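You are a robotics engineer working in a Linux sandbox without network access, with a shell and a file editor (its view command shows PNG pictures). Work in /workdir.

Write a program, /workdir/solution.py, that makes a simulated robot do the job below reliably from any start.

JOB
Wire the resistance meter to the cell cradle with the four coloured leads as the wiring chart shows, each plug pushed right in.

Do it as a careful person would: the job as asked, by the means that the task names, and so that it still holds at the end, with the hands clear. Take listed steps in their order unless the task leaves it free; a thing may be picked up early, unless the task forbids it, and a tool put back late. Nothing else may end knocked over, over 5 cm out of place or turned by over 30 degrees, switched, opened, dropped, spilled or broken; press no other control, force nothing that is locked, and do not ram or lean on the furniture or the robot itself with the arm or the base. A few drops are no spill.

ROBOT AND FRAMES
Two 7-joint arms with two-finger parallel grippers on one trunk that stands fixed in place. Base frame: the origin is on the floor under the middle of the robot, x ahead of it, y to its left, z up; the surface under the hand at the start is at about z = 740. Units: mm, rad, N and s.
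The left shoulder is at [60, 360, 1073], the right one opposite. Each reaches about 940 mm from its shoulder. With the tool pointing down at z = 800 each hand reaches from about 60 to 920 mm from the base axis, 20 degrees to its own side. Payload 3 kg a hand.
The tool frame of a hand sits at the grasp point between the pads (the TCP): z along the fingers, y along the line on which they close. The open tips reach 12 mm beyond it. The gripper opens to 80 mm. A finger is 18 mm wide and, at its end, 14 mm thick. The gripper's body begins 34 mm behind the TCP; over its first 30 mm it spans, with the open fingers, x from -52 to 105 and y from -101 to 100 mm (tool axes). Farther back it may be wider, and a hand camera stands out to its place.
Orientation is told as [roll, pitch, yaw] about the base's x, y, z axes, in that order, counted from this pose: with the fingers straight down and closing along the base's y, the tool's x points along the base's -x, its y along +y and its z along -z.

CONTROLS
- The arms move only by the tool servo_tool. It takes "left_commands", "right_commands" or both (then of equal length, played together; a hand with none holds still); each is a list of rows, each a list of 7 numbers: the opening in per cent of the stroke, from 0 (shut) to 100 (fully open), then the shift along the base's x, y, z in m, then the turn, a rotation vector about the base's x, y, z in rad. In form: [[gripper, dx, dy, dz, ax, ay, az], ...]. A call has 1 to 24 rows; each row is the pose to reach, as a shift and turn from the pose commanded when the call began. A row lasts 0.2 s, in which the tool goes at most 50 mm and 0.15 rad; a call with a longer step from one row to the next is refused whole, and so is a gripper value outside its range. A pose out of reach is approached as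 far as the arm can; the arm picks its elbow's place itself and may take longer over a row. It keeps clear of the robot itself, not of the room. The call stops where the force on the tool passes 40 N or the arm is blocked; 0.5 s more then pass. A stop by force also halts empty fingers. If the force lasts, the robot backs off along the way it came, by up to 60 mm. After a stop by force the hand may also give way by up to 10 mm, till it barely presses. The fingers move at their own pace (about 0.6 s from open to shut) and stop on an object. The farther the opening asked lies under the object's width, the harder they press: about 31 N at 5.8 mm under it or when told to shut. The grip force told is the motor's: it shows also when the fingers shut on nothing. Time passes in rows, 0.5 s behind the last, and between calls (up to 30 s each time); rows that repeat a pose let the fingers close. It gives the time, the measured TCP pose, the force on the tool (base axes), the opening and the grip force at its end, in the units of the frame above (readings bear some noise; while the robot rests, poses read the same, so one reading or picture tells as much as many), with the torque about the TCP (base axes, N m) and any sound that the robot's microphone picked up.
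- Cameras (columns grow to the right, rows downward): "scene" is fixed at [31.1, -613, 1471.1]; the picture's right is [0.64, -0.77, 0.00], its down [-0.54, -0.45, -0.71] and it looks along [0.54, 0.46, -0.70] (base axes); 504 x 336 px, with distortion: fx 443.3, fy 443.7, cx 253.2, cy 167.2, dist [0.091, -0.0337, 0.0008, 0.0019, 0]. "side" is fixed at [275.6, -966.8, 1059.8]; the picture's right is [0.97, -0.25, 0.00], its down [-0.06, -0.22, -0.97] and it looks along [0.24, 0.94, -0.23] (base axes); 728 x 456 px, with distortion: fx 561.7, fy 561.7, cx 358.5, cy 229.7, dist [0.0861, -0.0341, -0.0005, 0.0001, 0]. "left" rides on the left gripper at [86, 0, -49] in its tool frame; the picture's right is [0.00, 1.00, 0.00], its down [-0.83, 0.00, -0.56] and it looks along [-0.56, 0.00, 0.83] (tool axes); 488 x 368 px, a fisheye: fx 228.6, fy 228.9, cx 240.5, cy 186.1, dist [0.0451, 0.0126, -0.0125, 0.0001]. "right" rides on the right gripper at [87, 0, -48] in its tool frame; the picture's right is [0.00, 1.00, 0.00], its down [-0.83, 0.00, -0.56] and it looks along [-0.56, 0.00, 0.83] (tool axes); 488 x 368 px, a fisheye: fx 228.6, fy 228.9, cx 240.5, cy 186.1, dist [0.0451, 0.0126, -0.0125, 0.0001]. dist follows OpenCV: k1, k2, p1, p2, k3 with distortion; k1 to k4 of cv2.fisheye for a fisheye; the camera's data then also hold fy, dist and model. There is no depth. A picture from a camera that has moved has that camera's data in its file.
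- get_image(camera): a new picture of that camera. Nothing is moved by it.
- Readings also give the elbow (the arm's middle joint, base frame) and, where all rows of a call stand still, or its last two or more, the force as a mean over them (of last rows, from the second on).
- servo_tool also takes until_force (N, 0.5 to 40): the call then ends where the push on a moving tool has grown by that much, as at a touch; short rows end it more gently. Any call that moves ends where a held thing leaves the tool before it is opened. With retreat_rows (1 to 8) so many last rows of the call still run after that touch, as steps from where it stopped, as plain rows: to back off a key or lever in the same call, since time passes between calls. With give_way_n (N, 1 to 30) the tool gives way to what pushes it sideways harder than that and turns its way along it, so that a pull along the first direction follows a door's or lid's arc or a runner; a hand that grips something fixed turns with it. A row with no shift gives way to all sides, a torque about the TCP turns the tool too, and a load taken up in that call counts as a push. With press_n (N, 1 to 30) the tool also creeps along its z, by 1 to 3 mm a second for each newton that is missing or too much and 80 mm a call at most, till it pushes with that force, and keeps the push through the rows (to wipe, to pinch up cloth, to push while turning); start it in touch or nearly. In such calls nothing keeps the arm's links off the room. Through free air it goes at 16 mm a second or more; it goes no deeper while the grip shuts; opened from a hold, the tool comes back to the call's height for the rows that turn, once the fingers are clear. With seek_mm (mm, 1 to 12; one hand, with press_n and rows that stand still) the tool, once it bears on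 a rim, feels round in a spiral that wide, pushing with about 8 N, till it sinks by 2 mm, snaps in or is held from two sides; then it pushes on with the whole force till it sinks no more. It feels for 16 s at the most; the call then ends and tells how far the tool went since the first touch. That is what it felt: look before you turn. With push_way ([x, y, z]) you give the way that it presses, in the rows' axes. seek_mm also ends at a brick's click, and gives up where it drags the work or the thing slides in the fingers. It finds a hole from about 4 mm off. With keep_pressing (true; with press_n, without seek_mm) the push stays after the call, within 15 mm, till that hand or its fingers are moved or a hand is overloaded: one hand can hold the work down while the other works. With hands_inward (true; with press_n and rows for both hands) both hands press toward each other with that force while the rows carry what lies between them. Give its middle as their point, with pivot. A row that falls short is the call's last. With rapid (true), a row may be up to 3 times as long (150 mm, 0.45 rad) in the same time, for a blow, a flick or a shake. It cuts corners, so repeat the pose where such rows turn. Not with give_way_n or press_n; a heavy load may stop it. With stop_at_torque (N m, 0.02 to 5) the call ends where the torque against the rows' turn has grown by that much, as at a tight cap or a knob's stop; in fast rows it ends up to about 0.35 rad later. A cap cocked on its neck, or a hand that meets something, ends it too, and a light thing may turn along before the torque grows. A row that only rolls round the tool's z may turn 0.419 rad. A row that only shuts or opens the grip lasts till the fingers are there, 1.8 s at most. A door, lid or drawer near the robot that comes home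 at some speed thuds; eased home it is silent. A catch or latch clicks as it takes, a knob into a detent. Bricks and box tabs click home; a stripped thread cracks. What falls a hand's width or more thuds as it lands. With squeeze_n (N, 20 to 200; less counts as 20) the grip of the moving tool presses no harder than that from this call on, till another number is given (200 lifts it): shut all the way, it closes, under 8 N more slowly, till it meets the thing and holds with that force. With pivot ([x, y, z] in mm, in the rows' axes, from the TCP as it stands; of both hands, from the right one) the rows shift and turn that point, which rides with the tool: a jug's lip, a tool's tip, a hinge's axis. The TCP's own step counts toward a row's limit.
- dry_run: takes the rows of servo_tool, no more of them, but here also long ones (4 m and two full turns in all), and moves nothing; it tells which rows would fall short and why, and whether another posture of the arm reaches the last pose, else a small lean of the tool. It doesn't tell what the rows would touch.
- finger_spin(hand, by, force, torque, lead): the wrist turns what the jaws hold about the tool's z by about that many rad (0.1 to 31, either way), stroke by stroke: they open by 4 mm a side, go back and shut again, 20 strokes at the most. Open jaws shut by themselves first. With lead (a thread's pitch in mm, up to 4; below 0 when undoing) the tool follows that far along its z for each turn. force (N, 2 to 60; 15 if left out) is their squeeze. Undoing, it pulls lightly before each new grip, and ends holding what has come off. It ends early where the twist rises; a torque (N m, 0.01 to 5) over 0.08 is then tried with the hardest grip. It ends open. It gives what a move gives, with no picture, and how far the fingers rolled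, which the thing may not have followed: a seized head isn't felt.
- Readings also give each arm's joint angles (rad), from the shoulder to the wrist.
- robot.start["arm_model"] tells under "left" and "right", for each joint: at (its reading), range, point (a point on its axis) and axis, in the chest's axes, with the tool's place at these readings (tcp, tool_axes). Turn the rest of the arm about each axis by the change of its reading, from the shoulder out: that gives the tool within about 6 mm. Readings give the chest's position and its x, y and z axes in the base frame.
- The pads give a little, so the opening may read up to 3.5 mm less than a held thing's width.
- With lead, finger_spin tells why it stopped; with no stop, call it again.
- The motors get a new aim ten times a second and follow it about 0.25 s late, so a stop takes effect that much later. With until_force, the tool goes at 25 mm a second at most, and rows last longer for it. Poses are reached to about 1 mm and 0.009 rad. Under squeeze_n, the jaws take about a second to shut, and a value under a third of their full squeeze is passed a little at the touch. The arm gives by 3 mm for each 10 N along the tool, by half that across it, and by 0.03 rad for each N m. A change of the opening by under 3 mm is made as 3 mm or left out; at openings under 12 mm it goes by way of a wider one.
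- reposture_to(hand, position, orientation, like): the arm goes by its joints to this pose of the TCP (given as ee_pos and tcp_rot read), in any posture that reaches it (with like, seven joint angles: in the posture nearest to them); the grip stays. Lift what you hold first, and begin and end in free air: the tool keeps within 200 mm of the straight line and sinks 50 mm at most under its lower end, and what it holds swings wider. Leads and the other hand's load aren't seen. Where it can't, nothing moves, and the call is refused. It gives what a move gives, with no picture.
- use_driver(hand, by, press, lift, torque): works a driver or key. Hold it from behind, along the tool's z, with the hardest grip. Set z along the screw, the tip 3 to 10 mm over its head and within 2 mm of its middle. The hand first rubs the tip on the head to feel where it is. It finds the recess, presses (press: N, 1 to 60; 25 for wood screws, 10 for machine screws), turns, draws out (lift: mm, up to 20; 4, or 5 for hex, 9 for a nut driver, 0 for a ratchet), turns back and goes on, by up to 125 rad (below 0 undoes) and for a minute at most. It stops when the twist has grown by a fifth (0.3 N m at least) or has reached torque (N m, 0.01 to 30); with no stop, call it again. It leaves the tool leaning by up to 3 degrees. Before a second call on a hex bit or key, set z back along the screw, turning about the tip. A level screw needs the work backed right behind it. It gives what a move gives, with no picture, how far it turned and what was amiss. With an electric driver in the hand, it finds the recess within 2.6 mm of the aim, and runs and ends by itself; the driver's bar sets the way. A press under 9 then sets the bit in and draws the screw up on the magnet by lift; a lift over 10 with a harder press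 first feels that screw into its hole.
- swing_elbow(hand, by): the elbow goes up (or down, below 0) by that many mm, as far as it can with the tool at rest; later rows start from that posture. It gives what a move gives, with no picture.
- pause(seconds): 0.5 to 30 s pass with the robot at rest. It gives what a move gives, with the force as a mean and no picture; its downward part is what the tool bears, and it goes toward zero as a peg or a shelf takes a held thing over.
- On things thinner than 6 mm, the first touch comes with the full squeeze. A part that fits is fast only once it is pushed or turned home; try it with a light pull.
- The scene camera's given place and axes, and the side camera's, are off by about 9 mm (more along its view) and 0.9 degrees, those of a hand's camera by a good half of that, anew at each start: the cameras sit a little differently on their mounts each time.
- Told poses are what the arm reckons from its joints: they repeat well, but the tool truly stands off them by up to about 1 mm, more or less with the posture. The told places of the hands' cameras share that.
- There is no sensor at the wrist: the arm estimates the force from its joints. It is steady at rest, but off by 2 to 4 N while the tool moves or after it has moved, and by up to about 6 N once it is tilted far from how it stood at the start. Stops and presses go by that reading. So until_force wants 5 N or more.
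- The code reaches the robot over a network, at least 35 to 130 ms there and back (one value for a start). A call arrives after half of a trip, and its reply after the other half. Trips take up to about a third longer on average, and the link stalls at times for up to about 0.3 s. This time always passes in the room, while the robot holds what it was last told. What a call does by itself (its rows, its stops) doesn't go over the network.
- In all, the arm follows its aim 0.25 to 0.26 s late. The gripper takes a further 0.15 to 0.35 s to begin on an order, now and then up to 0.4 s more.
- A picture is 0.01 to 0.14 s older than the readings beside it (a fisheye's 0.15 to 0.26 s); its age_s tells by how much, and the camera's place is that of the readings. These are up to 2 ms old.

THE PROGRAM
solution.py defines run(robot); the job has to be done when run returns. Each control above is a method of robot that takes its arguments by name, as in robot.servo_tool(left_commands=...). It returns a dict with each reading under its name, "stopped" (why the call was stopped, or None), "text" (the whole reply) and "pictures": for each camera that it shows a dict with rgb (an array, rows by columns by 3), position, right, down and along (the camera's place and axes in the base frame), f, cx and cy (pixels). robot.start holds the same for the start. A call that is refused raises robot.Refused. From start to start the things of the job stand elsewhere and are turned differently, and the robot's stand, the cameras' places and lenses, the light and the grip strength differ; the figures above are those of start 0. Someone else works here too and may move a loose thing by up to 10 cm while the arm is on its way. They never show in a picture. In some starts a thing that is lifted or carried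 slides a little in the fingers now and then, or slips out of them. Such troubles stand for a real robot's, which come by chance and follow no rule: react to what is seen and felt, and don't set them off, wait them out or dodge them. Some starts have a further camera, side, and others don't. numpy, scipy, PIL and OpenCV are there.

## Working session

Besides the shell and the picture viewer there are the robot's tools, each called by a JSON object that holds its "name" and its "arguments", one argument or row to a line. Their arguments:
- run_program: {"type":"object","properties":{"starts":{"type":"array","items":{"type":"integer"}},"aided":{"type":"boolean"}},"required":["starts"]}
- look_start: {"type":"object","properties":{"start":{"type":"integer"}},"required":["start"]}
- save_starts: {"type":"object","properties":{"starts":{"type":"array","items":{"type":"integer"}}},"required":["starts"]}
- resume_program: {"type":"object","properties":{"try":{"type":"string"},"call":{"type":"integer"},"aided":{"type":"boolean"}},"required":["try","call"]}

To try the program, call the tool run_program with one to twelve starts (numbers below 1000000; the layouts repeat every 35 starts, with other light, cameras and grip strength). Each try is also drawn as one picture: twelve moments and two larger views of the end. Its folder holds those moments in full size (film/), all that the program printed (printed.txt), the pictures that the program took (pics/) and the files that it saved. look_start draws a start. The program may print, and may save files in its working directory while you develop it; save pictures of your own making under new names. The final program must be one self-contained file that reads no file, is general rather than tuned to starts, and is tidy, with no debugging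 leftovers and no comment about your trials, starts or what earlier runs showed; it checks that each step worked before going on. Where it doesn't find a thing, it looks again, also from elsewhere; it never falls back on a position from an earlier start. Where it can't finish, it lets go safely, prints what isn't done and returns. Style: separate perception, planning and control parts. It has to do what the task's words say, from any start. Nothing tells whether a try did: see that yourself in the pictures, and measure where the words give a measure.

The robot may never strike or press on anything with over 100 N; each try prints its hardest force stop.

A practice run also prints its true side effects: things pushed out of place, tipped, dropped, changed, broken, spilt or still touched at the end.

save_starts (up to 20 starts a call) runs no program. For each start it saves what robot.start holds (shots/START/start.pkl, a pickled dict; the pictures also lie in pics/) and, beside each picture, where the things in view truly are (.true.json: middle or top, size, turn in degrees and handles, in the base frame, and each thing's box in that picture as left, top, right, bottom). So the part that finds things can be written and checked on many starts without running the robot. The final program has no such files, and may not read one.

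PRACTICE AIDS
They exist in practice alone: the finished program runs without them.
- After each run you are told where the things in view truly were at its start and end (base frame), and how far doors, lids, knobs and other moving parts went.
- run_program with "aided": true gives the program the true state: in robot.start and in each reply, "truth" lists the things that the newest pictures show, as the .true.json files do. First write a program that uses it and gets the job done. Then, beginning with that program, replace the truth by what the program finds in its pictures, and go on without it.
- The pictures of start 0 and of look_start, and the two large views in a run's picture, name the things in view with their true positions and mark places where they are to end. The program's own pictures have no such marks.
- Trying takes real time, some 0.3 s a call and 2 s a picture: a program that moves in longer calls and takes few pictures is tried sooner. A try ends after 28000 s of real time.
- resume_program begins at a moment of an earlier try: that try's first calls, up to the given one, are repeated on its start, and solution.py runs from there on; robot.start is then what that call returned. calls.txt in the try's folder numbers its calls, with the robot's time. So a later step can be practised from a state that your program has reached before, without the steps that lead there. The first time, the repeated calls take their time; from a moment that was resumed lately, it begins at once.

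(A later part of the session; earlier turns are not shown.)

```bash
cd /workdir && cat src/c_things.py
```

```text
# ----------------------------------------------------------------------- colours

def tints(view, backdrop, width):
    """For each lead colour and for brass, a picture of how much each pixel has it, from 0 to 1.

    backdrop holds points of a colourless surface; things up to `width` pixels wide can be black.
    """
    white = np.median(view.look_up(backdrop[view.shows(backdrop)]), 0) + 1.0
    rgb = cv2.GaussianBlur(view.rgb, (0, 0), 0.6) / white.astype(np.float32)
    r, g, b = np.moveaxis(rgb, -1, 0)
    value = rgb.max(-1)
    scale = 0.5 * value + 0.25
    around = cv2.medianBlur(np.clip(value * 128, 0, 255).astype(np.uint8), int(1.5 * width) * 2 + 1) / 128.0
    around = np.clip(around, 0.55, 1.25)
    colourless = np.clip(2.0 - 5.0 * (value - rgb.min(-1)) / scale, 0, 1)
    maps = {"red": (r - g - 0.4 * np.abs(g - b)) / scale / 0.8,
            "yellow": (g - b - 0.3 * np.abs(r - g)) / scale / 0.65,
            "blue": (b - g - 0.7 * np.maximum(g - r, 0)) / scale / 0.42,
            "black": (0.92 - value / around) / 0.42 * colourless,
            "brass": (0.5 * (r + g) - b - 0.5 * np.abs(r - g)) / scale / 0.35}
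    maps = {name: np.clip(image, 0, None).astype(np.float32) for name, image in maps.items()}
    size = int(0.3 * width) * 2 + 1
    disc = cv2.getStructuringElement(cv2.MORPH_ELLIPSE, (size, size))
    coloured = np.maximum(np.maximum(maps["red"], maps["yellow"]), maps["blue"])
    maps["black"] = cv2.morphologyEx(maps["black"], cv2.MORPH_CLOSE, disc) * np.clip(1.3 - 2 * coloured, 0, 1)
    return {name: image / np.maximum(cv2.dilate(image, disc), 1.0) for name, image in maps.items()}


def disc_mean(image, radius):
    steps = np.arange(-int(radius), int(radius) + 1)
    disc = (np.hypot(steps[:, None], steps) <= radius).astype(np.float32)
    return cv2.filter2D(image.astype(np.float32), -1, disc / disc.sum(), borderType=cv2.BORDER_CONSTANT)


def peaks(image, apart, floor):
    """Indices of the local maxima over a floor, the highest first."""
    image, found = image.copy(), []
    while image.max() > floor and len(found) < 24:
        at = np.unravel_index(image.argmax(), image.shape)
        found.append(at)
        image[tuple(slice(max(i - apart, 0), i + apart + 1) for i in at)] = floor
    return found


# ----------------------------------------------------------------------- the chart

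def read_chart(view, boxes):
    """{colour: {box name: socket index}} from the chart's two rows of coloured dots, or None."""
    cradle = boxes["cradle"]
    foot = (cradle.middle + boxes["meter"].middle) / 2 + cradle.inward * CHART_BEHIND_FACE
    foot[2] = BENCH_Z
    rising = UP * np.cos(CHART_TILT) + cradle.inward * np.sin(CHART_TILT)
    plane = (foot + np.arange(90.0, 360.0)[:, None, None] * rising
             + np.arange(230.0, -230.0, -1)[None, :, None] * cradle.left)
    maps, shown = tints(view, plane[40:-60:4, 120:-120:4], 40), view.shows(plane)
    dots = {}
    for colour in COLOURS:
        flat = view.look_up(plane, maps[colour]) * shown
        dots[colour] = disc_mean(flat, 6.5) - 0.7 * disc_mean(flat, 16.0)
    ends = {colour: sorted(peaks(dots[colour], 60, 0.4)[:2]) for colour in COLOURS if colour != "black"}
    if any(len(pair) < 2 for pair in ends.values()):
        return None
    wiring = {colour: {} for colour in COLOURS}
    for end, name in enumerate(("cradle", "meter")):
        row = {colour: pair[end] for colour, pair in ends.items()}
        heights, places = np.array(list(row.values())).T
        line = np.polyval(np.polyfit(places, heights, 1), np.arange(plane.shape[1]))
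        on_line = np.abs(np.arange(plane.shape[0])[:, None] - line) < 5
        black = peaks(dots["black"] * on_line, 30, 0.35)
        if not black or np.abs(line[places] - heights).max() > 6:
            return None
        row["black"] = black[0]
        order = sorted(row, key=lambda colour: row[colour][1])
        gaps = np.diff([row[colour][1] for colour in order])
        if gaps.min() < 0.8 * gaps.max():
            return None
        for index, colour in enumerate(order):
            wiring[colour][name] = index
    return wiring


# ----------------------------------------------------------------------- plugs and cords

class BenchView:
    """A picture of the bench, flattened at the plugs' height, with its tints."""

    def __init__(self, view, boxes):
        self.view = view
        x, y = np.round(boxes["cradle"].middle[:2])
        self.plane = grid(x + np.array(BENCH_SPAN_X), y + np.array(BENCH_SPAN_Y), PLUG_Z, 1.0)
        height = view.p[2] - PLUG_Z
        self.slant = np.linalg.norm(self.plane[..., :2] - view.p[:2], axis=-1) / height
        self.shown = view.shows(self.plane) & (self.slant < 1.25)
        for box in boxes.values():
            for lift in (0.0, 0.5, 1.0):
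                share = lift * (BOX_HEIGHT[box.name] - 6.0) / height
                self.shown &= box.distance(self.plane + (view.p - self.plane) * share) > 0.5
        backdrop = self.plane[::6, ::6][self.shown[::6, ::6]]
        self.tints = tints(view, backdrop, 2 * BODY_RADIUS * view.focal[0] / height)
        self.flat = {name: view.look_up(self.plane, image) * self.shown for name, image in self.tints.items()}

    def at(self, image, points):
        return sample(image, (points[..., :2] - self.plane[0, 0, :2])[..., ::-1])

    def find_plugs(self, colour):
        thick = disc_mean(self.flat[colour], 5.5)
        found = [self.match_plug(colour, self.plane[at]) for at in peaks(thick, 12, 0.6)]
        return distinct([plug for plug in found if plug.score > 0.4])

    def match_plug(self, colour, near):
        """The best fit of a plug's outline close to a place."""
        headings = np.arange(-np.pi, np.pi, np.pi / 30)
        axes = np.stack([np.stack([level(h), level(h + np.pi / 2)]) for h in headings])
        shifts = np.array(list(itertools.product(np.arange(-7.0, 16, 2), (-3.0, -1.5, 0.0, 1.5, 3.0))))

        def read(name, along, across):
            spots = shifts[:, None] + np.array(list(itertools.product(along, across)), float)
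            return self.at(self.flat[name], near + np.einsum("spi,hij->hspj", spots, axes))

        slices = [read(colour, np.linspace(-16.5, 8.5, 8), (across,)) for across in (-4.4, 0, 4.4)]
        body = np.sort(np.min(slices, 0), -1)[..., 1:].mean(-1)
        flanks = read(colour, np.linspace(-16, 8, 5), (-9.5, 9.5)).mean(-1)
        shoulders = read(colour, (-25, 14.5), (-6, 6)).mean(-1)
        boot = read(colour, (-22, -26, -30, -34), (0,)).mean(-1)
        ahead = read(colour, (31, 35) if colour == "yellow" else (16, 21, 26, 31), (0,)).mean(-1)
        pin = read("brass", (15, 19, 23), (0,)).mean(-1)
        score = 1.2 * body - 0.4 - 0.6 * flanks - 0.4 * shoulders + 0.25 * (boot - ahead) + 0.25 * pin
        h, s = np.unravel_index(score.argmax(), score.shape)
        return Plug(colour, near + shifts[s] @ axes[h], headings[h], score=float(score[h, s]))


def distinct(plugs):
    """The sightings without their weaker doubles, the surest first."""
    kept = []
    for plug in sorted(plugs, key=lambda plug: -plug.score):
        apart = [np.linalg.norm(plug.along(np.array([-14.0, -4, 6]))[:, None] - other.along(np.array([-14.0, -4, 6])),
                                axis=-1).min() for other in kept]
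        if min(apart, default=np.inf) > 10.0:
            kept.append(plug)
    return kept


@dataclass
class Bench:
    """What lies on the bench: the loose plugs, and maps of the leads and of bulky things."""
    plane: np.ndarray
    plugs: dict
    leads: dict
    bulky: np.ndarray

    def cells(self, points):
        index = np.round(np.asarray(points)[..., :2] - self.plane[0, 0, :2]).astype(int)
        return tuple(np.clip(index[..., i], 0, self.plane.shape[i] - 1) for i in (0, 1))

    def lies_on_top(self, colour):
        """Whether a lead shows unbroken from plug to plug."""
        pieces = ndimage.label(self.leads[colour], np.ones((3, 3)))[0]
        ends = [pieces[self.cells(plug.along(-4.0))] for plug in self.plugs[colour]]
        return len(ends) == 2 and ends[0] == ends[1] > 0

    def room(self, but=None):
        """For each place, how far it is from a lead; a plug's own outline can be left out."""
        taken = np.any(list(self.leads.values()), 0)
        if but is not None:
            offset = self.plane - but.middle
            own = (np.abs(offset @ but.axis + 8) < 42) & (np.abs(offset @ level(but.heading + np.pi / 2)) < 10)
            others = np.any([lead for colour, lead in self.leads.items() if colour != but.colour], 0)
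            taken = np.where(own, others & (np.abs(offset @ but.axis + 5) < 16), taken)
        return ndimage.distance_transform_edt(~taken)


def map_bench(bench_views, seated):
    """Merge pictures of the bench; seated holds the plugs that sit in sockets."""
    best = np.argmin([np.where(seen.shown, seen.slant, np.inf) for seen in bench_views], 0)
    merged = {name: np.choose(best, [seen.flat[name] for seen in bench_views]) for name in COLOURS + ("brass",)}
    leads = {}
    for colour in COLOURS:
        pieces, count = ndimage.label(merged[colour] > 0.55, np.ones((3, 3)))
        sure = ndimage.sum(merged[colour] > 0.85, pieces, np.arange(count + 1))
        leads[colour] = (sure > 50)[pieces] & (pieces > 0)
    bulky = disc_mean(np.maximum(merged["red"], merged["brass"]) > 0.5, 11.0) > 0.95
    bulky = ndimage.distance_transform_edt(~bulky) - 11.0 if bulky.any() else np.full(bulky.shape, 999.0)
    plugs = {}
    for colour in COLOURS:
        sitting = [plug for plug in seated if plug.colour == colour]
        sightings = [plug for seen in bench_views for plug in seen.find_plugs(colour)
                     if not any(hides(other, plug, seen.view) for other in sitting)]
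        plugs[colour] = distinct(sightings)[:2 - len(sitting)]
    return Bench(bench_views[0].plane, plugs, leads, bulky)


def hides(plug, other, view):
    """Whether two plugs lie in the same line of sight."""
    sights = unit(np.array([plug.middle, other.middle]) - view.p)
    return np.linalg.norm(sights[0] - sights[1]) * np.linalg.norm(other.middle - view.p) < 18.0


class Outline:
    """Rates poses of a plug by how its silhouette fits a picture."""
    ZOOM = 4

    def __init__(self, view, maps, plug, margin):
        self.view = view
        near = view.project(plug.rims(BOOT_END - margin, PIN_TIP + margin, BODY_RADIUS + margin))
        self.low = np.floor(near.min(0))
        size = np.clip(np.ceil(near.max(0)) - self.low, 4, 260).astype(int) * self.ZOOM
        uv = self.low + np.stack(np.meshgrid(np.arange(size[0]), np.arange(size[1])), -1) / self.ZOOM
        rays = view.rays(uv[::self.ZOOM, ::self.ZOOM])
        side = level(plug.heading + np.pi / 2)
        normal = np.cross(plug.axis, side)
        depth = np.clip((plug.middle - view.p) @ normal / np.minimum(rays @ normal, -0.05), 20.0, 400.0)
        shown = np.kron(view.shows(view.p + rays * depth[..., None]), np.ones((self.ZOOM, self.ZOOM), np.float32))
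        self.coat, self.pin = ((2 * sample(maps[name], uv) - 1) * shown for name in (plug.colour, "brass"))
        self.shown = shown
        self.per_mm2 = (self.ZOOM * view.focal[0] / np.linalg.norm(plug.middle - view.p)) ** 2

    def draw(self, plug):
        """A picture of the plug: 1 where its pin shows and 2 where its coat does."""
        labels = np.zeros(self.coat.shape, np.uint8)
        for label, part in ((1, (BODY_FRONT, PIN_TIP - 0.5, PIN_RADIUS)), (2, (BOOT_END, BODY_REAR, BOOT_RADIUS)),
                            (2, (BODY_REAR, BODY_FRONT, BODY_RADIUS))):
            corners = np.round((self.view.project(plug.rims(*part)) - self.low) * self.ZOOM * 16).astype(np.int32)
            cv2.fillConvexPoly(labels, cv2.convexHull(corners), label, shift=4)
        return labels

    def fit(self, plug):
        """The area, in square mm, that speaks for the pose less that which speaks against it."""
        labels = self.draw(plug)
        return float(self.coat[labels == 2].sum() + self.pin[labels == 1].sum()) / self.per_mm2

    def agreement(self, plug):
        coat = self.draw(plug) == 2
        return float(self.coat[coat].sum() / max(self.shown[coat].sum(), 1.0))


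def refine_plug(outline, plug, spreads):
    """Fit a plug to a silhouette. spreads: how far it may be off along, across, up, in heading and rise."""
    spreads = np.asarray(spreads, float)
    free = np.flatnonzero(spreads)
    scale = np.array([1.0, 1.0, 1.0, 0.05, 0.05])

    def moved(x):
        d = np.zeros(5)
        d[free] = x * scale[free]
        middle = plug.middle + d[0] * plug.axis + d[1] * level(plug.heading + np.pi / 2) + d[2] * UP
        return Plug(plug.colour, middle, plug.heading + d[3], plug.rise + d[4])

    def cost(x):
        return np.sum((x * scale[free] / spreads[free]) ** 2) - outline.fit(moved(x))

    x = np.zeros(len(free))
    for size in (3.0, 1.2):
        simplex = np.vstack([x, x + size * np.eye(len(free))])
        x = minimize(cost, x, method="Nelder-Mead",
                     options={"initial_simplex": simplex, "xatol": 0.1, "fatol": 0.2, "maxfev": 250}).x
    fitted = moved(x)
    fitted.score = outline.agreement(fitted)
    return fitted


def find_held_plug(view, expected):
    """The pose of the plug between the fingers, seen against the white foot of the chart."""
    across = np.array(list(itertools.product((-8.0, 0.0, 8.0), (-24.0, -16.0, 16.0, 24.0), (22.0, 28.0))))
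    backdrop = view.tool.to_base(np.vstack([across, [[-45.0, y, 4.0] for y in (-2.0, 0.0, 2.0)]]))
    maps = tints(view, backdrop, 30)
    white = np.median(view.look_up(backdrop), 0) + 1.0
    rgb = cv2.GaussianBlur(view.rgb, (0, 0), 0.6) / white.astype(np.float32)
    coat = np.median(view.look_up(expected.along(np.linspace(-17.0, 0.0, 9)), rgb), 0)
    channel = int(np.argmin(coat))
    maps[expected.colour] = np.clip((0.9 - rgb[..., channel]) / (0.9 - coat[channel]), 0, 1).astype(np.float32)
    return refine_plug(Outline(view, maps, expected, 10.0), expected, (1.5, 0.7, 1.0, 0.02, 0.12))
```

```bash
cd /workdir && cat src/d_plan.py src/f_arm.py
```

```text
# ======================================================================= planning

GRIP_BEHIND_MIDDLE = 5.0
TRAVEL_Z = BENCH_Z + 112.0
PARKED = {"right": leaning([420.0, -480.0, 1050.0], 0.0, 0.0), "left": leaning([400.0, 400.0, 1080.0], 0.0, 0.0)}


def block_points(x, y, z, step=8.0):
    """Points on the faces of a block."""
    axes = [np.linspace(low, high, int(np.ceil((high - low) / step)) + 1) for low, high in (x, y, z)]
    points = np.stack(np.meshgrid(*axes, indexing="ij"), -1).reshape(-1, 3)
    return points[((points == [x[0], y[0], z[0]]) | (points == [x[1], y[1], z[1]])).any(1)]


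HAND_POINTS = np.vstack([block_points(*block) for block in HAND_BLOCKS])


def finger_points(opening, tips_only=False):
    inner, width = opening / 2, (-FINGER_HALF_WIDTH, FINGER_HALF_WIDTH)
    points = block_points(width, (inner, inner + FINGER_THICK), (FINGER_TIP - 3, FINGER_TIP), 3.0)
    if not tips_only:
        points = np.vstack([points, block_points(width, (inner, inner + FINGER_THICK), (-8.0, 8.0)),
                            block_points(width, (inner, inner + 2 * FINGER_THICK), (-34.0, -12.0))])
    return np.vstack([points, points * [1, -1, 1]])


def reach_left(hand, pose):
    """By how much the arm could stretch further at this pose."""
    fingers = pose.R[:, 2]
    to_shoulder = SHOULDERS[hand] - (pose.p - WRIST_BEHIND_TCP * fingers)
    axial = to_shoulder @ fingers
    return ARM_SPAN - np.hypot(axial, np.linalg.norm(to_shoulder - axial * fingers) - WRIST_OFFSET)


def wrist_yaw(hand, p, heading):
    """The heading as a yaw that the wrist can turn to at p, or None."""
    bearing, mirror = heading_of(p - SHOULDERS[hand]), 1.0 if hand == "right" else -1.0
    turn = wrap(mirror * (heading - bearing) - 0.78) + 0.78
    return bearing + mirror * turn if -1.9 < turn < 3.4 else None


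@dataclass
class Work:
    """The state of the job: the boxes, the chart's wiring, the sockets filled and the bench as last seen."""
    boxes: dict
    wiring: dict = None
    filled: set = field(default_factory=set)
    bench: Bench = None
    failures: list = field(default_factory=list)

    def socket(self, colour, name):
        return self.boxes[name].socket(self.wiring[colour][name])

    def seated_plug(self, colour, name):
        box = self.boxes[name]
        return Plug(colour, self.socket(colour, name) - BODY_FRONT * box.inward, box.yaw)

    def seated_plugs(self):
        return [self.seated_plug(*end) for end in sorted(self.filled)]

    def empty_boxes(self, colour):
        return [name for name in sorted(self.boxes) if (colour, name) not in self.filled]

    def place(self, x, y, z=PLUG_Z):
        """A point given from the middle of the cradle's sockets."""
        return np.r_[self.boxes["cradle"].middle[:2] + [x, y], z]

    def clearance(self, pose, opening):
        """The least distance of the hand from the boxes, the seated plugs, bulky things and the bench."""
        points = pose.to_base(np.vstack([HAND_POINTS, finger_points(opening)]))
        gaps = [box.distance(points).min() for box in self.boxes.values()]
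        for plug in self.seated_plugs():
            offset = points - plug.middle
            nearest = np.clip(offset @ plug.axis, BOOT_END - 10, BODY_FRONT)[:, None] * plug.axis
            gaps.append(np.linalg.norm(offset - nearest, axis=1).min() - BODY_RADIUS)
        gaps.append(np.maximum(self.bench.bulky[self.bench.cells(points)] - 22.0, points[:, 2] - BENCH_Z - 62.0).min())
        gaps.append(points[:len(HAND_POINTS), 2].min() - BENCH_Z - 8.0)
        return min(gaps)


@dataclass
class Grasp:
    """A way to take a plug. One that is `ready` holds it so that it can go straight into a socket."""
    hand: str
    plug: Plug
    pose: Pose
    opening: float
    ready: bool
    cost: float


def grip_pose(plug, yaw, lean):
    """The pose that holds a lying plug by its body, with the finger tips just off the bench."""
    z = BENCH_Z + 0.7 + FINGER_TIP * np.cos(lean) + FINGER_HALF_WIDTH * abs(np.sin(lean))
    back = (z - PLUG_Z) * np.tan(lean) * level(yaw)
    return leaning(plug.along(-GRIP_BEHIND_MIDDLE) - back, yaw, lean).at_height(z)


def plugging_lean(work, colour, name):
    """The least lean with which the right arm gets to a socket with ease."""
    box = work.boxes[name]
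    at = work.socket(colour, name) - 16.0 * box.inward + 8.0 * UP
    return next((lean for lean in (0.2, 0.25) if reach_left("right", leaning(at, box.yaw, lean)) > 18), 0.3)


def plan_grasp(work, plug, lean, room=None, hands=HANDS):
    """The cheapest grasp of a plug, or None; `lean` is the one that its socket asks for."""
    room = work.bench.room(but=plug) if room is None else room
    kinds = [("right", 0.0, lean, 0.0), ("right", 0.0, 0.3, 0.3), ("right", 0.0, -0.45, 6.0),
             ("right", np.pi, 0.0, 7.0), ("right", np.pi, 0.3, 7.0), ("right", np.pi, -0.45, 7.0),
             ("left", 0.0, 0.1, 8.0), ("left", 0.0, -0.45, 8.5), ("left", np.pi, 0.2, 9.0)]
    best = None
    for (hand, reverse, tilt, price), skew in itertools.product(kinds, (0.0, -0.2, 0.2, -0.4, 0.4, -0.55, 0.55)):
        yaw = wrist_yaw(hand, plug.middle, plug.heading + reverse + skew)
        if hand not in hands or yaw is None or (best and best.cost <= price + 3 * abs(skew)):
            continue
        pose, opening = grip_pose(plug, yaw, tilt), 21.0 + 22.0 * abs(skew)
        if min(reach_left(hand, pose), reach_left(hand, pose.at_height(TRAVEL_Z))) < 0:
            continue
        gap = work.clearance(pose, opening)
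        if gap < 3.0:
            continue
        tips = pose.to_base(np.vstack([finger_points(width, True) for width in (13.0, opening)]))
        cost = price + 3 * abs(skew) + 0.15 * max(9.0 - gap, 0) + 12.0 * np.mean(room[work.bench.cells(tips)] < 1.5)
        cost += sum(3.0 for failed in work.failures if failed.hand == hand
                    and np.linalg.norm(failed.pose.p - pose.p) < 20 and np.abs(failed.pose.rpy - pose.rpy).max() < 0.1)
        cost += sum(0.7 for failed in work.failures if np.linalg.norm(failed.pose.p - pose.p) < 20)
        if best is None or cost < best.cost:
            best = Grasp(hand, plug, pose, opening, price < 1, cost)
    return best


def free_spot(work, colour, near, heading, tether=None):
    """A place close to `near` where a plug with that heading lies clear and is easy to take again."""
    room = ndimage.distance_transform_edt(
        ~np.any([lead for other, lead in work.bench.leads.items() if other != colour], 0))
    spots = grid((-255.0, -129.0), (-170.0, 400.0), 0.0, 5.0).reshape(-1, 3) + work.place(0, 0)
    outline = spots[:, None] + np.arange(-25.0, 26, 10)[:, None] * level(heading)
    cost = np.linalg.norm(spots[:, :2] - near[:2], axis=1)
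    cost += 14.0 * np.clip(28.0 - room[work.bench.cells(outline)].min(1), 0, None)
    cost += 10.0 * np.clip(np.linalg.norm((spots - SHOULDERS["right"])[:, :2], axis=1) - 745.0, 0, None)
    if tether is not None:
        cost += 10.0 * np.clip(np.linalg.norm(spots - tether, axis=1) - (LEAD_LENGTH - 100.0), 0, None)
    return spots[cost.argmin()]


@dataclass
class Step:
    """Take a plug, then put it into a box or lay it at a spot; on the way, maybe draw its far end to a spot."""
    grasp: Grasp
    box: str = None
    spot: np.ndarray = None
    tail: Plug = None
    tail_spot: np.ndarray = None


def plan_lead(work, colour):
    """The next step for one lead and its cost, or None."""
    plugs, empty = sorted(work.bench.plugs[colour], key=lambda plug: plug.middle[1]), work.empty_boxes(colour)
    middle_y = np.mean([box.middle[1] for box in work.boxes.values()])
    if len(plugs) == len(empty):
        targets = sorted(empty, key=lambda name: work.boxes[name].middle[1])
    else:
        targets = [min(empty, key=lambda name: np.linalg.norm(work.socket(colour, name) - plug.middle))
                   for plug in plugs]
    tether = None
    if len(empty) == 1:
        tether = work.socket(colour, next(name for name in work.boxes if name not in empty))
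    options = []
    for plug, name in zip(plugs, targets):
        grasp = plan_grasp(work, plug, plugging_lean(work, colour, name))
        if grasp is None:
            continue
        step, cost = Step(grasp), grasp.cost
        if grasp.ready:
            step.box = name
        else:
            step.spot = free_spot(work, colour, plug.middle, plug.heading, tether)
        tail = next((other for other in plugs if other is not plug), None)
        if tail is not None and grasp.hand == "right" and not lies_well(work, tail):
            side = np.sign(tail.middle[1] - middle_y)
            near = np.array([tail.middle[0], np.clip(tail.middle[1], middle_y - 230, middle_y + 210), PLUG_Z])
            step.tail, step.tail_spot = tail, free_spot(work, colour, near, side * 0.6)
            cost += 2.0
        options.append((cost + (0.3 if name == "meter" else 0.0), step))
    return min(options, key=lambda option: option[0], default=None)


def lies_well(work, plug):
    """Whether a plug will be easy to take even after its cord has tugged at it."""
    tugged = Plug(plug.colour, plug.along(-45.0), plug.heading)
    room = np.full(work.bench.bulky.shape, 99.0)
    grasps = [plan_grasp(work, p, 0.2, room, ("right",)) for p in (plug, tugged)]
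    return all(grasp is not None and grasp.ready and grasp.cost < 2.5 for grasp in grasps)


def plan_step(work):
    """Finish a lead that is begun; else take the one that is on top and closest to the boxes."""
    options = []
    for colour in COLOURS:
        empty, plugs = work.empty_boxes(colour), work.bench.plugs[colour]
        option = plan_lead(work, colour) if empty and plugs else None
        if option:
            cost, step = option
            from_boxes = work.boxes["cradle"].middle[0] - max(plug.middle[0] for plug in plugs)
            cost += -20.0 if len(empty) == 1 else 0.2 * min(from_boxes, 130.0) + 0.02 * from_boxes
            cost -= 4.0 * work.bench.lies_on_top(colour) + 8.0 * (not step.grasp.ready)
            options.append((cost + 12.0 * (len(plugs) < len(empty)), step))
    return min(options, key=lambda option: option[0], default=(0, None))[1]

# ======================================================================= control

class Setback(Exception):
    """A step didn't work; the job looks afresh and goes on."""


class Arm:
    """One arm with its gripper and its camera."""

    def __init__(self, rig, hand):
        self.rig, self.hand = rig, hand
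        self.yaw = 0.0
        self.grip = min(100.0, 100.0 * self.opening / STROKE)
        self.told_mount = self.mount = View(rig.start_pictures[hand], self.pose, self.opening).told_mount()

    def reading(self, name):
        return self.rig.readings[f"{self.hand}_{name}"]

    @property
    def pose(self):
        roll, pitch, yaw = self.reading("tcp_rot")
        return Pose(self.reading("ee_pos"), [roll, pitch, self.yaw + wrap(yaw - self.yaw)])

    @property
    def opening(self):
        return float(self.reading("grip_width"))

    @property
    def force(self):
        return np.array(self.reading("ft_force"), float)

    def look(self):
        picture = self.rig.robot.get_image(camera=self.hand)["pictures"][self.hand]
        return View(picture, self.pose, self.opening).mount(self.mount)

    def rows_to(self, poses):
        now = self.pose
        return [[self.grip, *((pose.p - now.p) / 1000), *Rotation.from_matrix(pose.R @ now.R.T).as_rotvec()]
                for pose in poses]

    def play(self, rows, **options):
        rows = [[float(value) for value in row] for row in rows]
        return self.rig.call("servo_tool", **{f"{self.hand}_commands": rows}, **options)

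    @property
    def holds(self):
        """Whether the shut fingers have something as thick as a plug's body between them."""
        return self.grip == 0 and self.opening > 8.5

    def follow(self, waypoints, step=40.0, turn=0.13):
        """Go through the waypoints in straight lines; a stop or a shortfall is a setback."""
        poses, last = [], self.pose
        for target in waypoints:
            count = max(np.linalg.norm(target.p - last.p) / step, np.linalg.norm(target.rpy - last.rpy) / turn)
            count = int(np.ceil(count + 1e-6))
            poses += [last.toward(target, (i + 1) / count) for i in range(count)]
            last = target
        for part in np.array_split(np.array(poses, object), -(-len(poses) // 22)):
            rows = self.rows_to(part)
            reply = self.play(rows + rows[-1:])
            self.yaw = part[-1].rpy[2] if not reply["stopped"] else self.nearest_yaw(part)
            if reply["stopped"]:
                raise Setback(f"the {self.hand} arm was stopped: {reply['stopped']}")
            if np.linalg.norm(self.pose.p - part[-1].p) > 8 or np.abs(self.pose.rpy - part[-1].rpy).max() > 0.08:
                raise Setback(f"the {self.hand} arm fell short")

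    def nearest_yaw(self, poses):
        yaw = self.reading("tcp_rot")[2]
        return min((pose.rpy[2] for pose in poses), key=lambda y: abs(wrap(y - yaw)))

    def settle(self, target, within=0.5, tries=3):
        """Take out what is left of the way to a pose that is all but reached."""
        for _ in range(tries):
            if np.linalg.norm(self.pose.p - target.p) < within and np.abs(self.pose.rpy - target.rpy).max() < 0.012:
                return
            self.follow([target])

    def creep(self, shift, limit, step=2.0):
        """Shift the tool slowly till the force has grown by the limit; tell whether it has."""
        count = int(np.clip(np.ceil(np.linalg.norm(shift) / step), 1, 22))
        rows = self.rows_to([self.pose.shifted(shift * (i + 1) / count) for i in range(count)])
        return bool(self.play(rows + rows[-1:], until_force=float(limit))["stopped"])

    def seek(self, way, force, radius):
        """Push along a way and feel round for a hole."""
        return self.play([[self.grip, 0, 0, 0, 0, 0, 0]] * 3, press_n=force, seek_mm=radius, push_way=way.tolist())

    def press(self, way, force, shifts):
        """Push along a way while going through some shifts across it."""
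        return self.play([[self.grip, *(shift / 1000), 0, 0, 0] for shift in shifts], press_n=force,
                         push_way=way.tolist())

    def set_opening(self, opening):
        """The fingers will go there during the next move."""
        self.grip = 100.0 * opening / STROKE

    def open_to(self, opening):
        self.set_opening(opening)
        self.play([[self.grip, 0, 0, 0, 0, 0, 0]] * 2)

    def travel(self, target, step=40.0):
        """Go to a pose by way of a height at which the hand clears everything on the bench."""
        now = self.pose
        way = [now.at_height(max(now.p[2], TRAVEL_Z)), target.at_height(max(target.p[2], TRAVEL_Z)), target]
        self.follow([pose for pose, last in zip(way, [now] + way)
                     if pose is target or np.abs(np.r_[pose.p - last.p, pose.rpy - last.rpy]).max() > 0.1], step)


class Rig:
    """The robot with its newest readings."""

    def __init__(self, robot):
        self.robot, self.readings = robot, dict(robot.start)
        self.start_pictures = robot.start["pictures"]
        self.sounds = []
        self.arms = {hand: Arm(self, hand) for hand in HANDS}

    def call(self, control, **arguments):
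        reply = getattr(self.robot, control)(**arguments)
        self.readings.update(reply)
        if reply.get("heard"):
            self.sounds.append(str(reply["heard"]))
        return reply
```

```bash
cd /workdir && cat src/g_job.py; cat logs.py showlog.py surv.py truth.py t17.py t18.py
```

```text
# ======================================================================= the job

def note(*a):
    print(*[np.round(x, 2) if isinstance(x, (np.ndarray, float)) else x for x in a])


class Job:
    def __init__(self, robot):
        self.rig = Rig(robot)
        self.arm = self.rig.arms["right"]
        self.work = None
        self.held = None

    # ------------------------------------------------------------------- looking round

    def set_up(self):
        views = [View(picture) for name, picture in self.rig.start_pictures.items() if name not in HANDS]
        for arm in self.rig.arms.values():
            view = View(self.rig.start_pictures[arm.hand], arm.pose, arm.opening)
            arm.mount, _ = fit_mount(arm.told_mount, [(view, find_pad_edges(view))], [], {})
            views.append(view.mount(arm.mount))
        self.rig.arms["left"].travel(PARKED["left"])
        cradle = find_cradle_roughly(views)
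        x, y, _ = cradle.middle
        arm = self.arm
        arm.travel(leaning([x - 75, y + 128, 900], 0, 0.3))
        views = [arm.look()]
        boxes = {"cradle": find_socket_row(views[0], cradle, (60, 50)),
                 "meter": find_socket_row(views[0], Box("meter", cradle.middle + [0, 257, 0], 0.0), (60, 60))}
        for name, stands in (("meter", ((40, 880, 0.0), (45, 820, 0.3))), ("cradle", ((45, 820, 0.3), (40, 880, 0.0)))):
            box = boxes[name]
            for back, z, lean in stands:
                arm.follow([leaning(box.middle - back * box.inward, box.yaw, lean).at_height(z)])
                views.append(arm.look())
        pads = [(view, find_pad_edges(view)) for view in views]
        for _ in range(2):
            sockets = [(view, name, index, uv) for view in views for name, box in boxes.items()
                       for index, uv in find_socket_pixels(view, box)
                       if np.linalg.norm(view.p - box.socket(index)) < 280]
            arm.mount, boxes = fit_mount(arm.told_mount, pads, sockets, boxes)
            for view in views:
                view.mount(arm.mount)
        self.work = Work(boxes)
        arm.travel(leaning(self.work.place(-55, 128, 1060), 0, 0.6))
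        self.work.wiring = read_chart(arm.look(), boxes)
        note("boxes", *[np.r_[b.middle, b.yaw] for b in boxes.values()])
        SPY.log.append(("work", {}, {"boxes": {n: (b.middle, b.yaw) for n, b in boxes.items()}, "mount": {h: a.mount for h, a in self.rig.arms.items()}}))

    def survey(self):
        arm, work = self.arm, self.work
        arm.set_opening(STROKE)
        stands = sorted((-80.0, 125.0, 330.0), reverse=bool(arm.pose.p[1] > work.place(0, 125)[1]))
        views = []
        for y in stands:
            arm.travel(leaning(work.place(-125, y, 962), 0, -0.15))
            views.append(BenchView(arm.look(), work.boxes))
        work.bench = map_bench(views, work.seated_plugs())

    # ------------------------------------------------------------------- handling a plug

    def look_closely(self, arm, plug):
        seen = BenchView(arm.look(), self.work.boxes)
        found = min(seen.find_plugs(plug.colour), key=lambda other: np.linalg.norm(other.middle - plug.middle), default=None)
        if found is None or np.linalg.norm(found.middle - plug.middle) > 25 or abs(wrap(found.heading - plug.heading)) > 0.6:
            raise Setback(f"the {plug.colour} plug isn't where it was seen")
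        return refine_plug(Outline(seen.view, seen.tints, found, 8.0), found, (4.0, 3.0, 0, 0.2, 0))

    def pick(self, grasp):
        arm = self.rig.arms[grasp.hand]
        arm.set_opening(50.0)
        arm.travel(grasp.pose.at_height(TRAVEL_Z))
        plug = self.look_closely(arm, grasp.plug)
        yaw = grasp.pose.rpy[2] + wrap(plug.heading - grasp.plug.heading)
        pose = grip_pose(plug, yaw, -grasp.pose.rpy[1])
        note("pick", plug.colour, plug.middle, plug.heading, plug.score, "moved", plug.middle - grasp.plug.middle)
        if self.work.clearance(pose, grasp.opening) < 1.0:
            raise Setback("no room for the hand")
        arm.set_opening(grasp.opening)
        arm.follow([pose.shifted(50 * UP), pose.shifted(16 * UP)], step=25.0)
        arm.settle(pose.shifted(16 * UP))
        stopped = arm.creep(pose.p - arm.pose.p, 10.0, step=4.0)
        note(" down", stopped, arm.pose.p - pose.p, arm.force)
        if arm.pose.p[2] - pose.p[2] > 6.0:
            raise Setback("something is under the fingers")
        arm.open_to(0.0)
        note(" width", arm.opening, float(arm.reading("gripper_force")))
        if not arm.holds:
            raise Setback(f"the {plug.colour} plug wasn't caught")
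        self.held = Grasp(grasp.hand, plug, arm.pose, grasp.opening, grasp.ready, 0.0)

    def carry(self, waypoints, step=30.0):
        arm = self.rig.arms[self.held.hand]
        arm.follow(waypoints, step)
        if not arm.holds:
            raise Setback(f"the {self.held.plug.colour} plug has slipped out")

    def lift(self, toward):
        now = self.rig.arms[self.held.hand].pose
        self.carry([now.shifted(12 * UP), now.shifted(15 * unit((toward - now.p) * [1, 1, 0])).at_height(TRAVEL_Z)], 20.0)

    def draw_tail(self, step, then):
        """Raise the lead till only its far plug is left on the bench, and draw that to its spot."""
        arm = self.rig.arms[self.held.hand]
        way = unit((step.tail_spot - step.tail.middle) * [1, 1, 0])
        top = step.tail_spot + 70.0 * way + (LEAD_LENGTH - 50.0) * UP
        yaw = wrist_yaw(arm.hand, top, heading_of(top - SHOULDERS[arm.hand]))
        poses = [leaning(top, yaw, lean) for lean in (0.2, 0.5, 0.8, 1.1)]
        top = next((pose for pose in poses if reach_left(arm.hand, pose) > 10), poses[-1])
        self.carry([top])
        note(" top", top.p, top.rpy)
        if DEV: self.rig.robot.get_image(camera="scene")
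        self.carry([then])

    def lay_down(self, spot):
        arm = self.rig.arms[self.held.hand]
        pose = self.held.pose.shifted((spot - self.held.plug.middle) * [1, 1, 0])
        self.carry([pose.at_height(TRAVEL_Z), pose.shifted(15 * UP)])
        arm.creep(-14.5 * UP, 7.0, step=4.0)
        self.release(arm)

    def release(self, arm):
        arm.open_to(20.0)
        self.held = None
        arm.follow([arm.pose.shifted(25 * UP), arm.pose.at_height(TRAVEL_Z)], step=25.0)

    def plugging_pose(self, name, back):
        """The pose that holds the plug level, its tip so far before its socket."""
        box, held = self.work.boxes[name], self.held
        tip = held.pose.to_tool(held.plug.along(PIN_TIP)) * [1, 0, 1]
        pose = leaning(np.zeros(3), box.yaw, np.clip(-held.pose.rpy[1] - held.plug.rise, 0.1, 0.38))
        return pose.shifted(self.work.socket(held.plug.colour, name) - back * box.inward - pose.to_base(tip))

    def check_held_plug(self):
        arm, held, work = self.arm, self.held, self.work
        gap = np.mean([box.middle for box in work.boxes.values()], 0)
        self.carry([leaning(gap - 25.0 * work.boxes["cradle"].inward, work.boxes["cradle"].yaw, -held.pose.rpy[1]).at_height(TRAVEL_Z)])
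        in_tool = held.pose.to_tool(held.plug.middle) * [1, 0, 1]
        expected = Plug(held.plug.colour, arm.pose.to_base(in_tool), arm.pose.rpy[2], held.pose.rpy[1] - arm.pose.rpy[1])
        SPY.log.append(("held", {}, {"colour": held.plug.colour, "middle": in_tool, "lean": -held.pose.rpy[1]}))
        found = find_held_plug(arm.look(), expected)
        note(" held", found.middle - expected.middle, np.degrees(found.rise), found.score)

    def plug_in(self, name):
        arm, box, colour = self.arm, self.work.boxes[name], self.held.plug.colour
        self.check_held_plug()
        self.carry([self.plugging_pose(name, 20.0).at_height(TRAVEL_Z - 15), self.plugging_pose(name, 6.0)], 20.0)
        arm.settle(self.plugging_pose(name, 4.0))
        at_face = self.plugging_pose(name, 0.0)
        heard = len(self.rig.sounds)
        reply = arm.seek(box.inward, 13.0, 7.0)
        depth = float((arm.pose.p - at_face.p) @ box.inward)
        note(" seek", arm.pose.p - at_face.p, self.rig.sounds[heard:], [l for l in reply["text"].split("\n") if "touch" in l or "stopped" in l])
        if depth < 6.0:
            raise Setback(f"the {colour} pin didn't find its socket")
        self.work.filled.add((colour, name))
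        arm.open_to(20.0)
        self.held = None
        if len(self.rig.sounds) == heard:
            self.press_home(colour, name, -at_face.rpy[1], 16.0 - depth)
            note(" heard", self.rig.sounds[heard:])
        self.release(arm)

    def press_home(self, colour, name, lean, short):
        """Shut the fingers round the boot, push on the rear of the plug's body and work it up and down."""
        arm, box = self.arm, self.work.boxes[name]
        pose = leaning(np.zeros(3), box.yaw, lean)
        shoulder = self.work.seated_plug(colour, name).along(BODY_REAR)
        pose = pose.shifted(shoulder - pose.to_base([-FINGER_HALF_WIDTH, 0, 6.0]))
        arm.follow([pose.shifted(-(max(short, 4.0) + 3.5) * box.inward)], step=10.0)
        arm.settle(pose.shifted(-(max(short, 4.0) + 3.5) * box.inward))
        arm.open_to(0.0)
        note(" boot", arm.opening)
        heard = len(self.rig.sounds)
        for _ in range(2):
            sweep = [z * UP for z in (0, 0, 1, 2, 3, 4, 5, 4, 3, 2, 1, 0, -1, -2, -1, 0)]
            reply = arm.press(box.inward, 28.0, sweep)
            note(" pressed", arm.pose.p - pose.p, arm.force, arm.opening, self.rig.sounds[heard:], reply["stopped"])
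            if len(self.rig.sounds) > heard:
                break

    def take_step(self, step):
        grasp, work = step.grasp, self.work
        arm = self.rig.arms[grasp.hand]
        if arm is not self.arm:
            self.arm.travel(PARKED["right"])
        self.pick(grasp)
        if step.box:
            goal = leaning(work.place(-70.0, 128.0, TRAVEL_Z + 10), 0.0, -grasp.pose.rpy[1])
        else:
            goal = self.held.pose.shifted(step.spot - grasp.plug.middle).at_height(TRAVEL_Z)
        self.lift(step.tail_spot if step.tail else goal.p)
        if step.tail:
            self.draw_tail(step, goal)
        if step.box:
            self.plug_in(step.box)
        else:
            self.lay_down(step.spot)
        if arm is not self.arm:
            arm.travel(PARKED["left"])

    def recover(self):
        for arm in self.rig.arms.values():
            if self.held and self.held.hand == arm.hand and arm.holds:
                back = arm.pose.shifted(-25.0 * self.work.boxes["cradle"].inward)
                self.carry([back, back.at_height(max(back.p[2], TRAVEL_Z))])
                self.lay_down(free_spot(self.work, self.held.plug.colour, self.held.plug.middle, self.held.plug.heading))
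            elif arm.pose.p[2] < TRAVEL_Z - 5:
                self.release(arm)
        self.held = None
        self.rig.arms["left"].travel(PARKED["left"])

    def run(self):
        self.set_up()
        work = self.work
        for _ in range(14):
            if len(work.filled) == 8:
                break
            step = None
            try:
                self.survey()
                step = plan_step(work)
                if step is None:
                    note("no step", {c: [p.middle for p in ps] for c, ps in work.bench.plugs.items()})
                    break
                g = step.grasp
                note("STEP", len(SPY.log), g.plug.colour, g.hand, g.cost, g.pose.rpy, step.box, step.spot, step.tail_spot)
                self.take_step(step)
            except Setback as setback:
                note("SETBACK", setback)
                if step:
                    work.failures.append(step.grasp)
                self.recover()
        for box in work.boxes.values():
            self.arm.set_opening(STROKE)
            self.arm.travel(leaning(box.middle + [-25, -80, 0], -1.4, 0.0).at_height(TRAVEL_Z + 10))
            self.arm.look()
        self.survey()


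DEV = True


def run(robot):
    Job(robot).run()
from dev import *
def entries(run):
    """yield (i, kind, view or None, reply, context)"""
    log=pickle.load(open(f'runs/{run}/log.pkl','rb')); rd={}; ctx={}
    for n,kw,r in log:
        if n=='work': ctx['boxes']={k:Box(k,*b) for k,b in r['boxes'].items()}; ctx['mount']=r['mount']
    for i,(n,kw,r) in enumerate(log):
        if n=='work': continue
        if n=='held': ctx['held']=(i,r); continue
        rd.update({k:v for k,v in r.items() if k!='pictures'})
        v=None
        if n=='get_image':
            h=kw['camera']
            v=hview(rd,h,r['pictures'][h]).mount(ctx['mount'][h]) if h in HANDS else View(r['pictures'][h])
        yield i,n,v,r,ctx
import pickle,sys,numpy as np
np.set_printoptions(precision=1,suppress=True,linewidth=200)
log=pickle.load(open(f'runs/{sys.argv[1]}/log.pkl','rb'))
a,b=int(sys.argv[2]),int(sys.argv[3]); h=sys.argv[4] if len(sys.argv)>4 else 'right'
for i in range(a,min(b,len(log))):
    n,kw,r=log[i]
    if n!='servo_tool': print(i,n,kw); continue
    rows=kw.get(h+'_commands',[[0]*7])
    extra=[l for l in r['text'].split('\n') if not l.startswith(('left','right_','chest','clock','right joints'))]
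    print(i,f"t{r['clock']:.1f}",len(rows),f'g{rows[-1][0]:.0f}',np.array(rows[-1][1:4])*1000,{k:v for k,v in kw.items() if 'commands' not in k and k!='push_way'},'->',np.array(r[h+'_ee_pos']),np.array(r[h+'_ft_force']),r[h+'_grip_width'],extra)
from dev import *
from t10 import views_of
from truth import truth
RUNS={s:f'008_start{s}' for s in (0,2,16,18)}; RUNS.update({s:f'009_start{s}' for s in (5,9,10,20,23,25,27,29,31,33)})
def calibrated(s):
    f=f'v/cal{s}.pkl'
    V=views_of(RUNS[s])[:8]
    if not os.path.exists(f):
        d=load(s); told=hview(d,'right').told_mount()
        v=hview(d,'right'); m,_=fit_mount(told,[(v,find_pad_edges(v))],[],{})
        c=find_cradle_roughly([v.mount(m),hview(d,'left')]+[View(p) for n,p in d['pictures'].items() if n not in HANDS])
        for v in V: v.mount(m)
        B={'cradle':find_socket_row(V[3],c,(60,50)),'meter':find_socket_row(V[3],Box('meter',c.middle+[0,257,0],0),(60,60))}
        pads=[(v,find_pad_edges(v)) for v in V[3:]]
        for it in range(2):
            obs=[(v,n,i,uv) for v in V[3:] for n,b in B.items() for i,uv in find_socket_pixels(v,b) if np.linalg.norm(v.p-b.socket(i))<280]
            m,B=fit_mount(told,pads,obs,B)
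            for v in V: v.mount(m)
        pickle.dump((m,{n:(b.middle,b.yaw) for n,b in B.items()}),open(f,'wb'))
    m,B=pickle.load(open(f,'rb'))
    return [v.mount(m) for v in V],{n:Box(n,*b) for n,b in B.items()}
if __name__=='__main__':
    ims=[]
    for s in RUNS:
        V,B=calibrated(s); x,y,_=B['cradle'].middle
        P=grid((x-330,x+40),(y-260,y+520),745,1.0)
        a,b=[v.look_up(P)*v.shows(P)[...,None] for v in V[:2]]
        w=(P[...,1]<y+120)[...,None]
        ims.append(np.where(w,a,b)[::-1,::-1].astype(np.uint8))
    save('v/a.png',mont(ims,3,0.85,list(RUNS)))
from dev import *
def truth(s):
    things={}
    allp=[]
    for f in sorted(glob.glob(f'shots/{s}/pics/*.true.json')):
        for t in json.load(open(f))['things']:
            if t['name'].endswith('plug'):
                if not any(p['name']==t['name'] and np.hypot(*(np.array(p['centre'])-t['centre'])[:2])<5 for p in allp): allp.append(t)
            else: things[t['name']]=t
    return things,allp
def layout(s,th=None):
    th=th or truth(s)[0]
    if 'red tape gun' in th:
        c=th['red tape gun']['centre']; return round((c[0]+76-635)/50)*50+635, round((c[1]-542+278)/50)*50-278
    return 0,0
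if __name__=='__main__':
    for s in range(35):
        th,pl=truth(s)
        if s==0: print({k:(v['centre'],v.get('size')) for k,v in th.items()})
        face,cy=layout(s,th)
        out=[]
        for col in COLOURS:
            P=sorted([p['centre'] for p in pl if p['name'].startswith(col)],key=lambda p:p[1])
            out.append((np.mean([p[0] for p in P]),col[:3]+' '+' '.join(f"({p[0]-face:4.0f},{p[1]-cy:4.0f}{'!' if np.hypot(p[0]-60,p[1]+360)>790 else ' '})" for p in P)))
        print(f'{s:2d}',face,cy,' | '.join(o for _,o in sorted(out,reverse=True)))
from logs import *
import sys
def held_samples(runs):
    for run in runs:
        for i,n,v,r,ctx in entries(run):
            if v is not None and v.tool is not None and 'held' in ctx and i-ctx['held'][0]==1:
                h=ctx['held'][1]; exp=Plug(h['colour'],v.tool.to_base(h['middle']),v.tool.rpy[2],-h['lean']-v.tool.rpy[1])
                T=[t for t in r.get('truth',[]) if t['name']==h['colour']+' plug']
                T=min(T,key=lambda t:np.linalg.norm(t['centre']-exp.middle)) if T else None
                yield run,i,v,exp,T
if __name__=='__main__':
    ims=[]
    for run,i,v,exp,T in held_samples(sys.argv[1:]):
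        f=find_held_plug(v,exp)
        print(run,i,exp.colour,T and ((T['centre']-exp.middle).round(1),T['tilt'],T['foot_top_z']),'fit',(f.middle-exp.middle).round(1),round(np.degrees(f.rise),1),round(f.score,2))
        u=v.project(exp.middle).astype(int); k=3.2; o=u-[36,50]
        im=cv2.resize(v.rgb[o[1]:o[1]+100,o[0]:o[0]+72].astype(np.uint8),None,fx=k,fy=k,interpolation=cv2.INTER_CUBIC)
        for part in ((BOOT_END,BODY_REAR,BOOT_RADIUS),(BODY_REAR,BODY_FRONT,BODY_RADIUS)):
            c=np.round(((v.project(f.rims(*part))-o+0.5)*k-0.5)*16).astype(np.int32)
            cv2.polylines(im,[cv2.convexHull(c)],True,(0,255,0),1,cv2.LINE_AA,4)
        ims.append(im)
    save('v/a.png',mont(ims,9))
from logs import *
import sys
ims=[]
for run in sys.argv[1:]:
    V=[(v,ctx) for i,n,v,r,ctx in entries(run) if v is not None and v.tool is not None][-5:-3]
    for (v,ctx),n in zip(V,('cradle','meter')):
        b=ctx['boxes'][n]
        P=b.middle+np.arange(20,-60,-0.2)[:,None,None]*b.inward+np.arange(85,-85,-0.2)[None,:,None]*b.left
        ims.append(v.look_up(P).astype(np.uint8))
save('v/a.png',mont(ims,2))
```

```bash
cd /workdir && ls runs | tail -20; ls runs/011_start0; cat runs/011_start0/notes.txt; cat runs/011_start0/printed.txt | head -30; ls runs/011_start0/film | head -3
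```

```text
007_start0
008_start0
008_start16
008_start18
008_start2
008_start25
008_start9
009_start10
009_start20
009_start23
009_start25
009_start27
009_start29
009_start31
009_start33
009_start5
009_start9
010_start10
011_start0
011_start10
calls.txt
film
film.png
log.pkl
notes.txt
pics
printed.txt
solution.py
boxes [ 634.47 -327.45  774.66    0.  ] [634.59 -71.34 774.51  -0.  ]
STEP 21 blue right 6.0 [ 0.    0.45 -1.57] None [ 464.47 -462.45  746.5 ] [379.47  12.55 746.5 ]
pick blue [ 577.3  -444.42  746.5 ] -1.53 0.76 moved [-1.7   1.58  0.  ]
 down False [-0.07  0.23 -0.02] [1.9 0.7 3.1]
 width 11.6 30.7
 top [ 309.61    8.12 1176.5 ] [ 0.   -0.2   0.97]
STEP 41 red right 0.0 [ 0.   -0.2   1.47] meter None None
pick red [517.09  72.69 746.5 ] 1.51 0.77 moved [ 0.15 -1.26  0.  ]
 down False [ 0.33 -0.13 -0.35] [2.  0.1 1.3]
 width 11.7 31.1
 held [ 0.    0.09 -0.21] -2.75 0.76
 seek [12.28 -0.32 -0.51] [] ['the right tool went since the first touch: [5.9, 0.0, 0.1]', 'stopped in row 3 (right hand): it sank and bears again, or is held from two sides; the commanded pose is now the measured one']
 boot 5.5
 pressed [-0.89  0.47 -1.81] [-27.3  -7.    2.6] 5.8 ['snap'] None
 heard ['snap']
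SETBACK the right arm fell short
STEP 69 red right 1.0 [ 0.   -0.2  -1.68] cradle None None
pick red [ 513.31 -396.4   746.5 ] -1.65 0.77 moved [0.2 1.6 0. ]
 down True [ 0.1  -0.15  2.75] [1.7 1.  2.8]
 width 11.4 31.0
 held [-0.4   0.28 -0.62] -0.48 0.83
 seek [11.67  0.37 -0.26] [] ['the right tool went since the first touch: [5.2, 0.0, 0.4]', 'stopped in row 3 (right hand): it sank and bears again, or is held from two sides; the commanded pose is now the measured one']
 boot 5.7
 pressed [-0.53  0.08 -1.42] [-25.5  -1.4   5.6] 6.0 ['snap'] None
 heard ['snap']
SETBACK the right arm fell short
STEP 101 blue right 0.0 [ 0.   -0.2  -1.57] cradle None None
pick blue [ 465.   -461.86  746.5 ] -1.52 0.76 moved [-0.    1.14  0.  ]
 down False [ 0.15 -0.2   0.05] [1.5 1.2 0.3]
 width 11.9 30.5
 held [ 0.02  0.1  -0.26] -2.92 0.78
 seek [11.34 -0.33 -0.06] [] ['the right tool went since the first touch: [5.5, 0.0, 0.1]', 'stopped in row 3 (right hand): it sank and bears again, or is held from two sides; the commanded pose is now the measured one']
 boot 5.6
 pressed [-0.72 -0.12 -1.46] [-25.3  -2.9   5.5] 5.9 ['snap'] None
 heard ['snap']
SETBACK the right arm fell short
STEP 127 blue right 2.54 [ 0.   -0.2   0.84] meter None None
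pick blue [435.95 -20.79 746.5 ] 0.83 0.77 moved [ 0.25 -0.45  0.  ]
 down False [-0.22 -0.06  2.55] [ 0.6 -1.8  8.8]
 width 11.7 31.3
 held [-3.18  0.04 -1.94] 16.94 0.6
 seek [16.08 -1.02 -0.59] ['snap'] ['the right tool went since the first touch: [6.0, -0.5, -0.1]', 'stopped in row 3 (right hand): it sank and bears again, or is held from two sides; the commanded pose is now the measured one']
STEP 151 black right 0.0 [ 0.   -0.2  -1.57] cradle None None
pick black [ 435.8  -399.65  746.5 ] -1.57 0.72 moved [-0.2   0.35  0.  ]
 down False [-0.42  0.68 -0.25] [ 2.3 -0.2  1.4]
 width 11.7 31.0
 held [ 0.52  0.06 -0.1 ] -2.47 0.75
 seek [11.76 -0.42 -0.66] [] ['the right tool went since the first touch: [6.4, -0.3, -0.3]', 'stopped in row 3 (right hand): it sank and bears again, or is held from two sides; the commanded pose is now the measured one']
 boot 5.3
 pressed [-0.27 -0.52 -2.23] [-28.2   0.5   5.1] 5.7 ['snap'] None
 heard ['snap']
SETBACK the right arm fell short
STEP 178 black right 0.0 [ 0.   -0.2   1.78] meter None None
pick black [432.72  31.38 746.5 ] 1.77 0.64 moved [-0.16 -1.3   0.  ]
 down False [ 0.06 -0.54  0.05] [ 1.7 -0.3  1.3]
 width 11.9 30.8
 held [ 0.3  -0.13 -0.28] -2.66 0.74
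 seek [14.9  -0.22 -0.41] ['snap'] ['the right tool went since the first touch: [4.6, 0.0, 0.2]', 'stopped in row 3 (right hand): it sank and bears again, or is held from two sides; the commanded pose is now the measured one']
STEP 199 yellow right 0.0 [ 0.   -0.2  -1.57] cradle None None
pick yellow [ 501.18 -473.05  746.5 ] -1.53 0.72 moved [0.18 1.95 0.  ]
 down False [ 0.17 -0.12  0.55] [2.8 0.7 1.7]
 width 11.7 30.8
 held [ 0.56  0.09 -0.29] -3.01 0.67
 seek [11.42  0.07  0.24] [] ['the right tool went since the first touch: [6.2, 0.0, 0.5]', 'stopped in row 3 (right hand): it sank and bears again, or is held from two sides; the commanded pose is now the measured one']
 boot 5.5
 pressed [-0.09 -0.42 -2.51] [-26.6  -0.9   5.2] 5.8 ['snap'] None
 heard ['snap']
SETBACK the right arm fell short
STEP 226 yellow right 0.1 [ 0.   -0.2   1.57] meter None None
pick yellow [484.95 -12.32 746.5 ] 1.61 0.72 moved [-0.05 -2.32  0.  ]
 down False [-0.09 -0.21 -0.05] [2.2 0.5 2.4]
 width 11.7 31.6
 held [0.55 0.09 0.02] -4.76 0.64
 seek [11.84  0.08 -0.31] [] ['the right tool went since the first touch: [5.9, 0.3, 0.2]', 'stopped in row 3 (right hand): it sank and bears again, or is held from two sides; the commanded pose is now the measured one']
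 boot 5.3
 pressed [-0.11 -0.23 -2.38] [-26.1  -3.7   4.6] 5.8 ['snap'] None
 heard ['snap']
SETBACK the right arm fell short
00_0s.png
01_29s.png
02_42s.png
```

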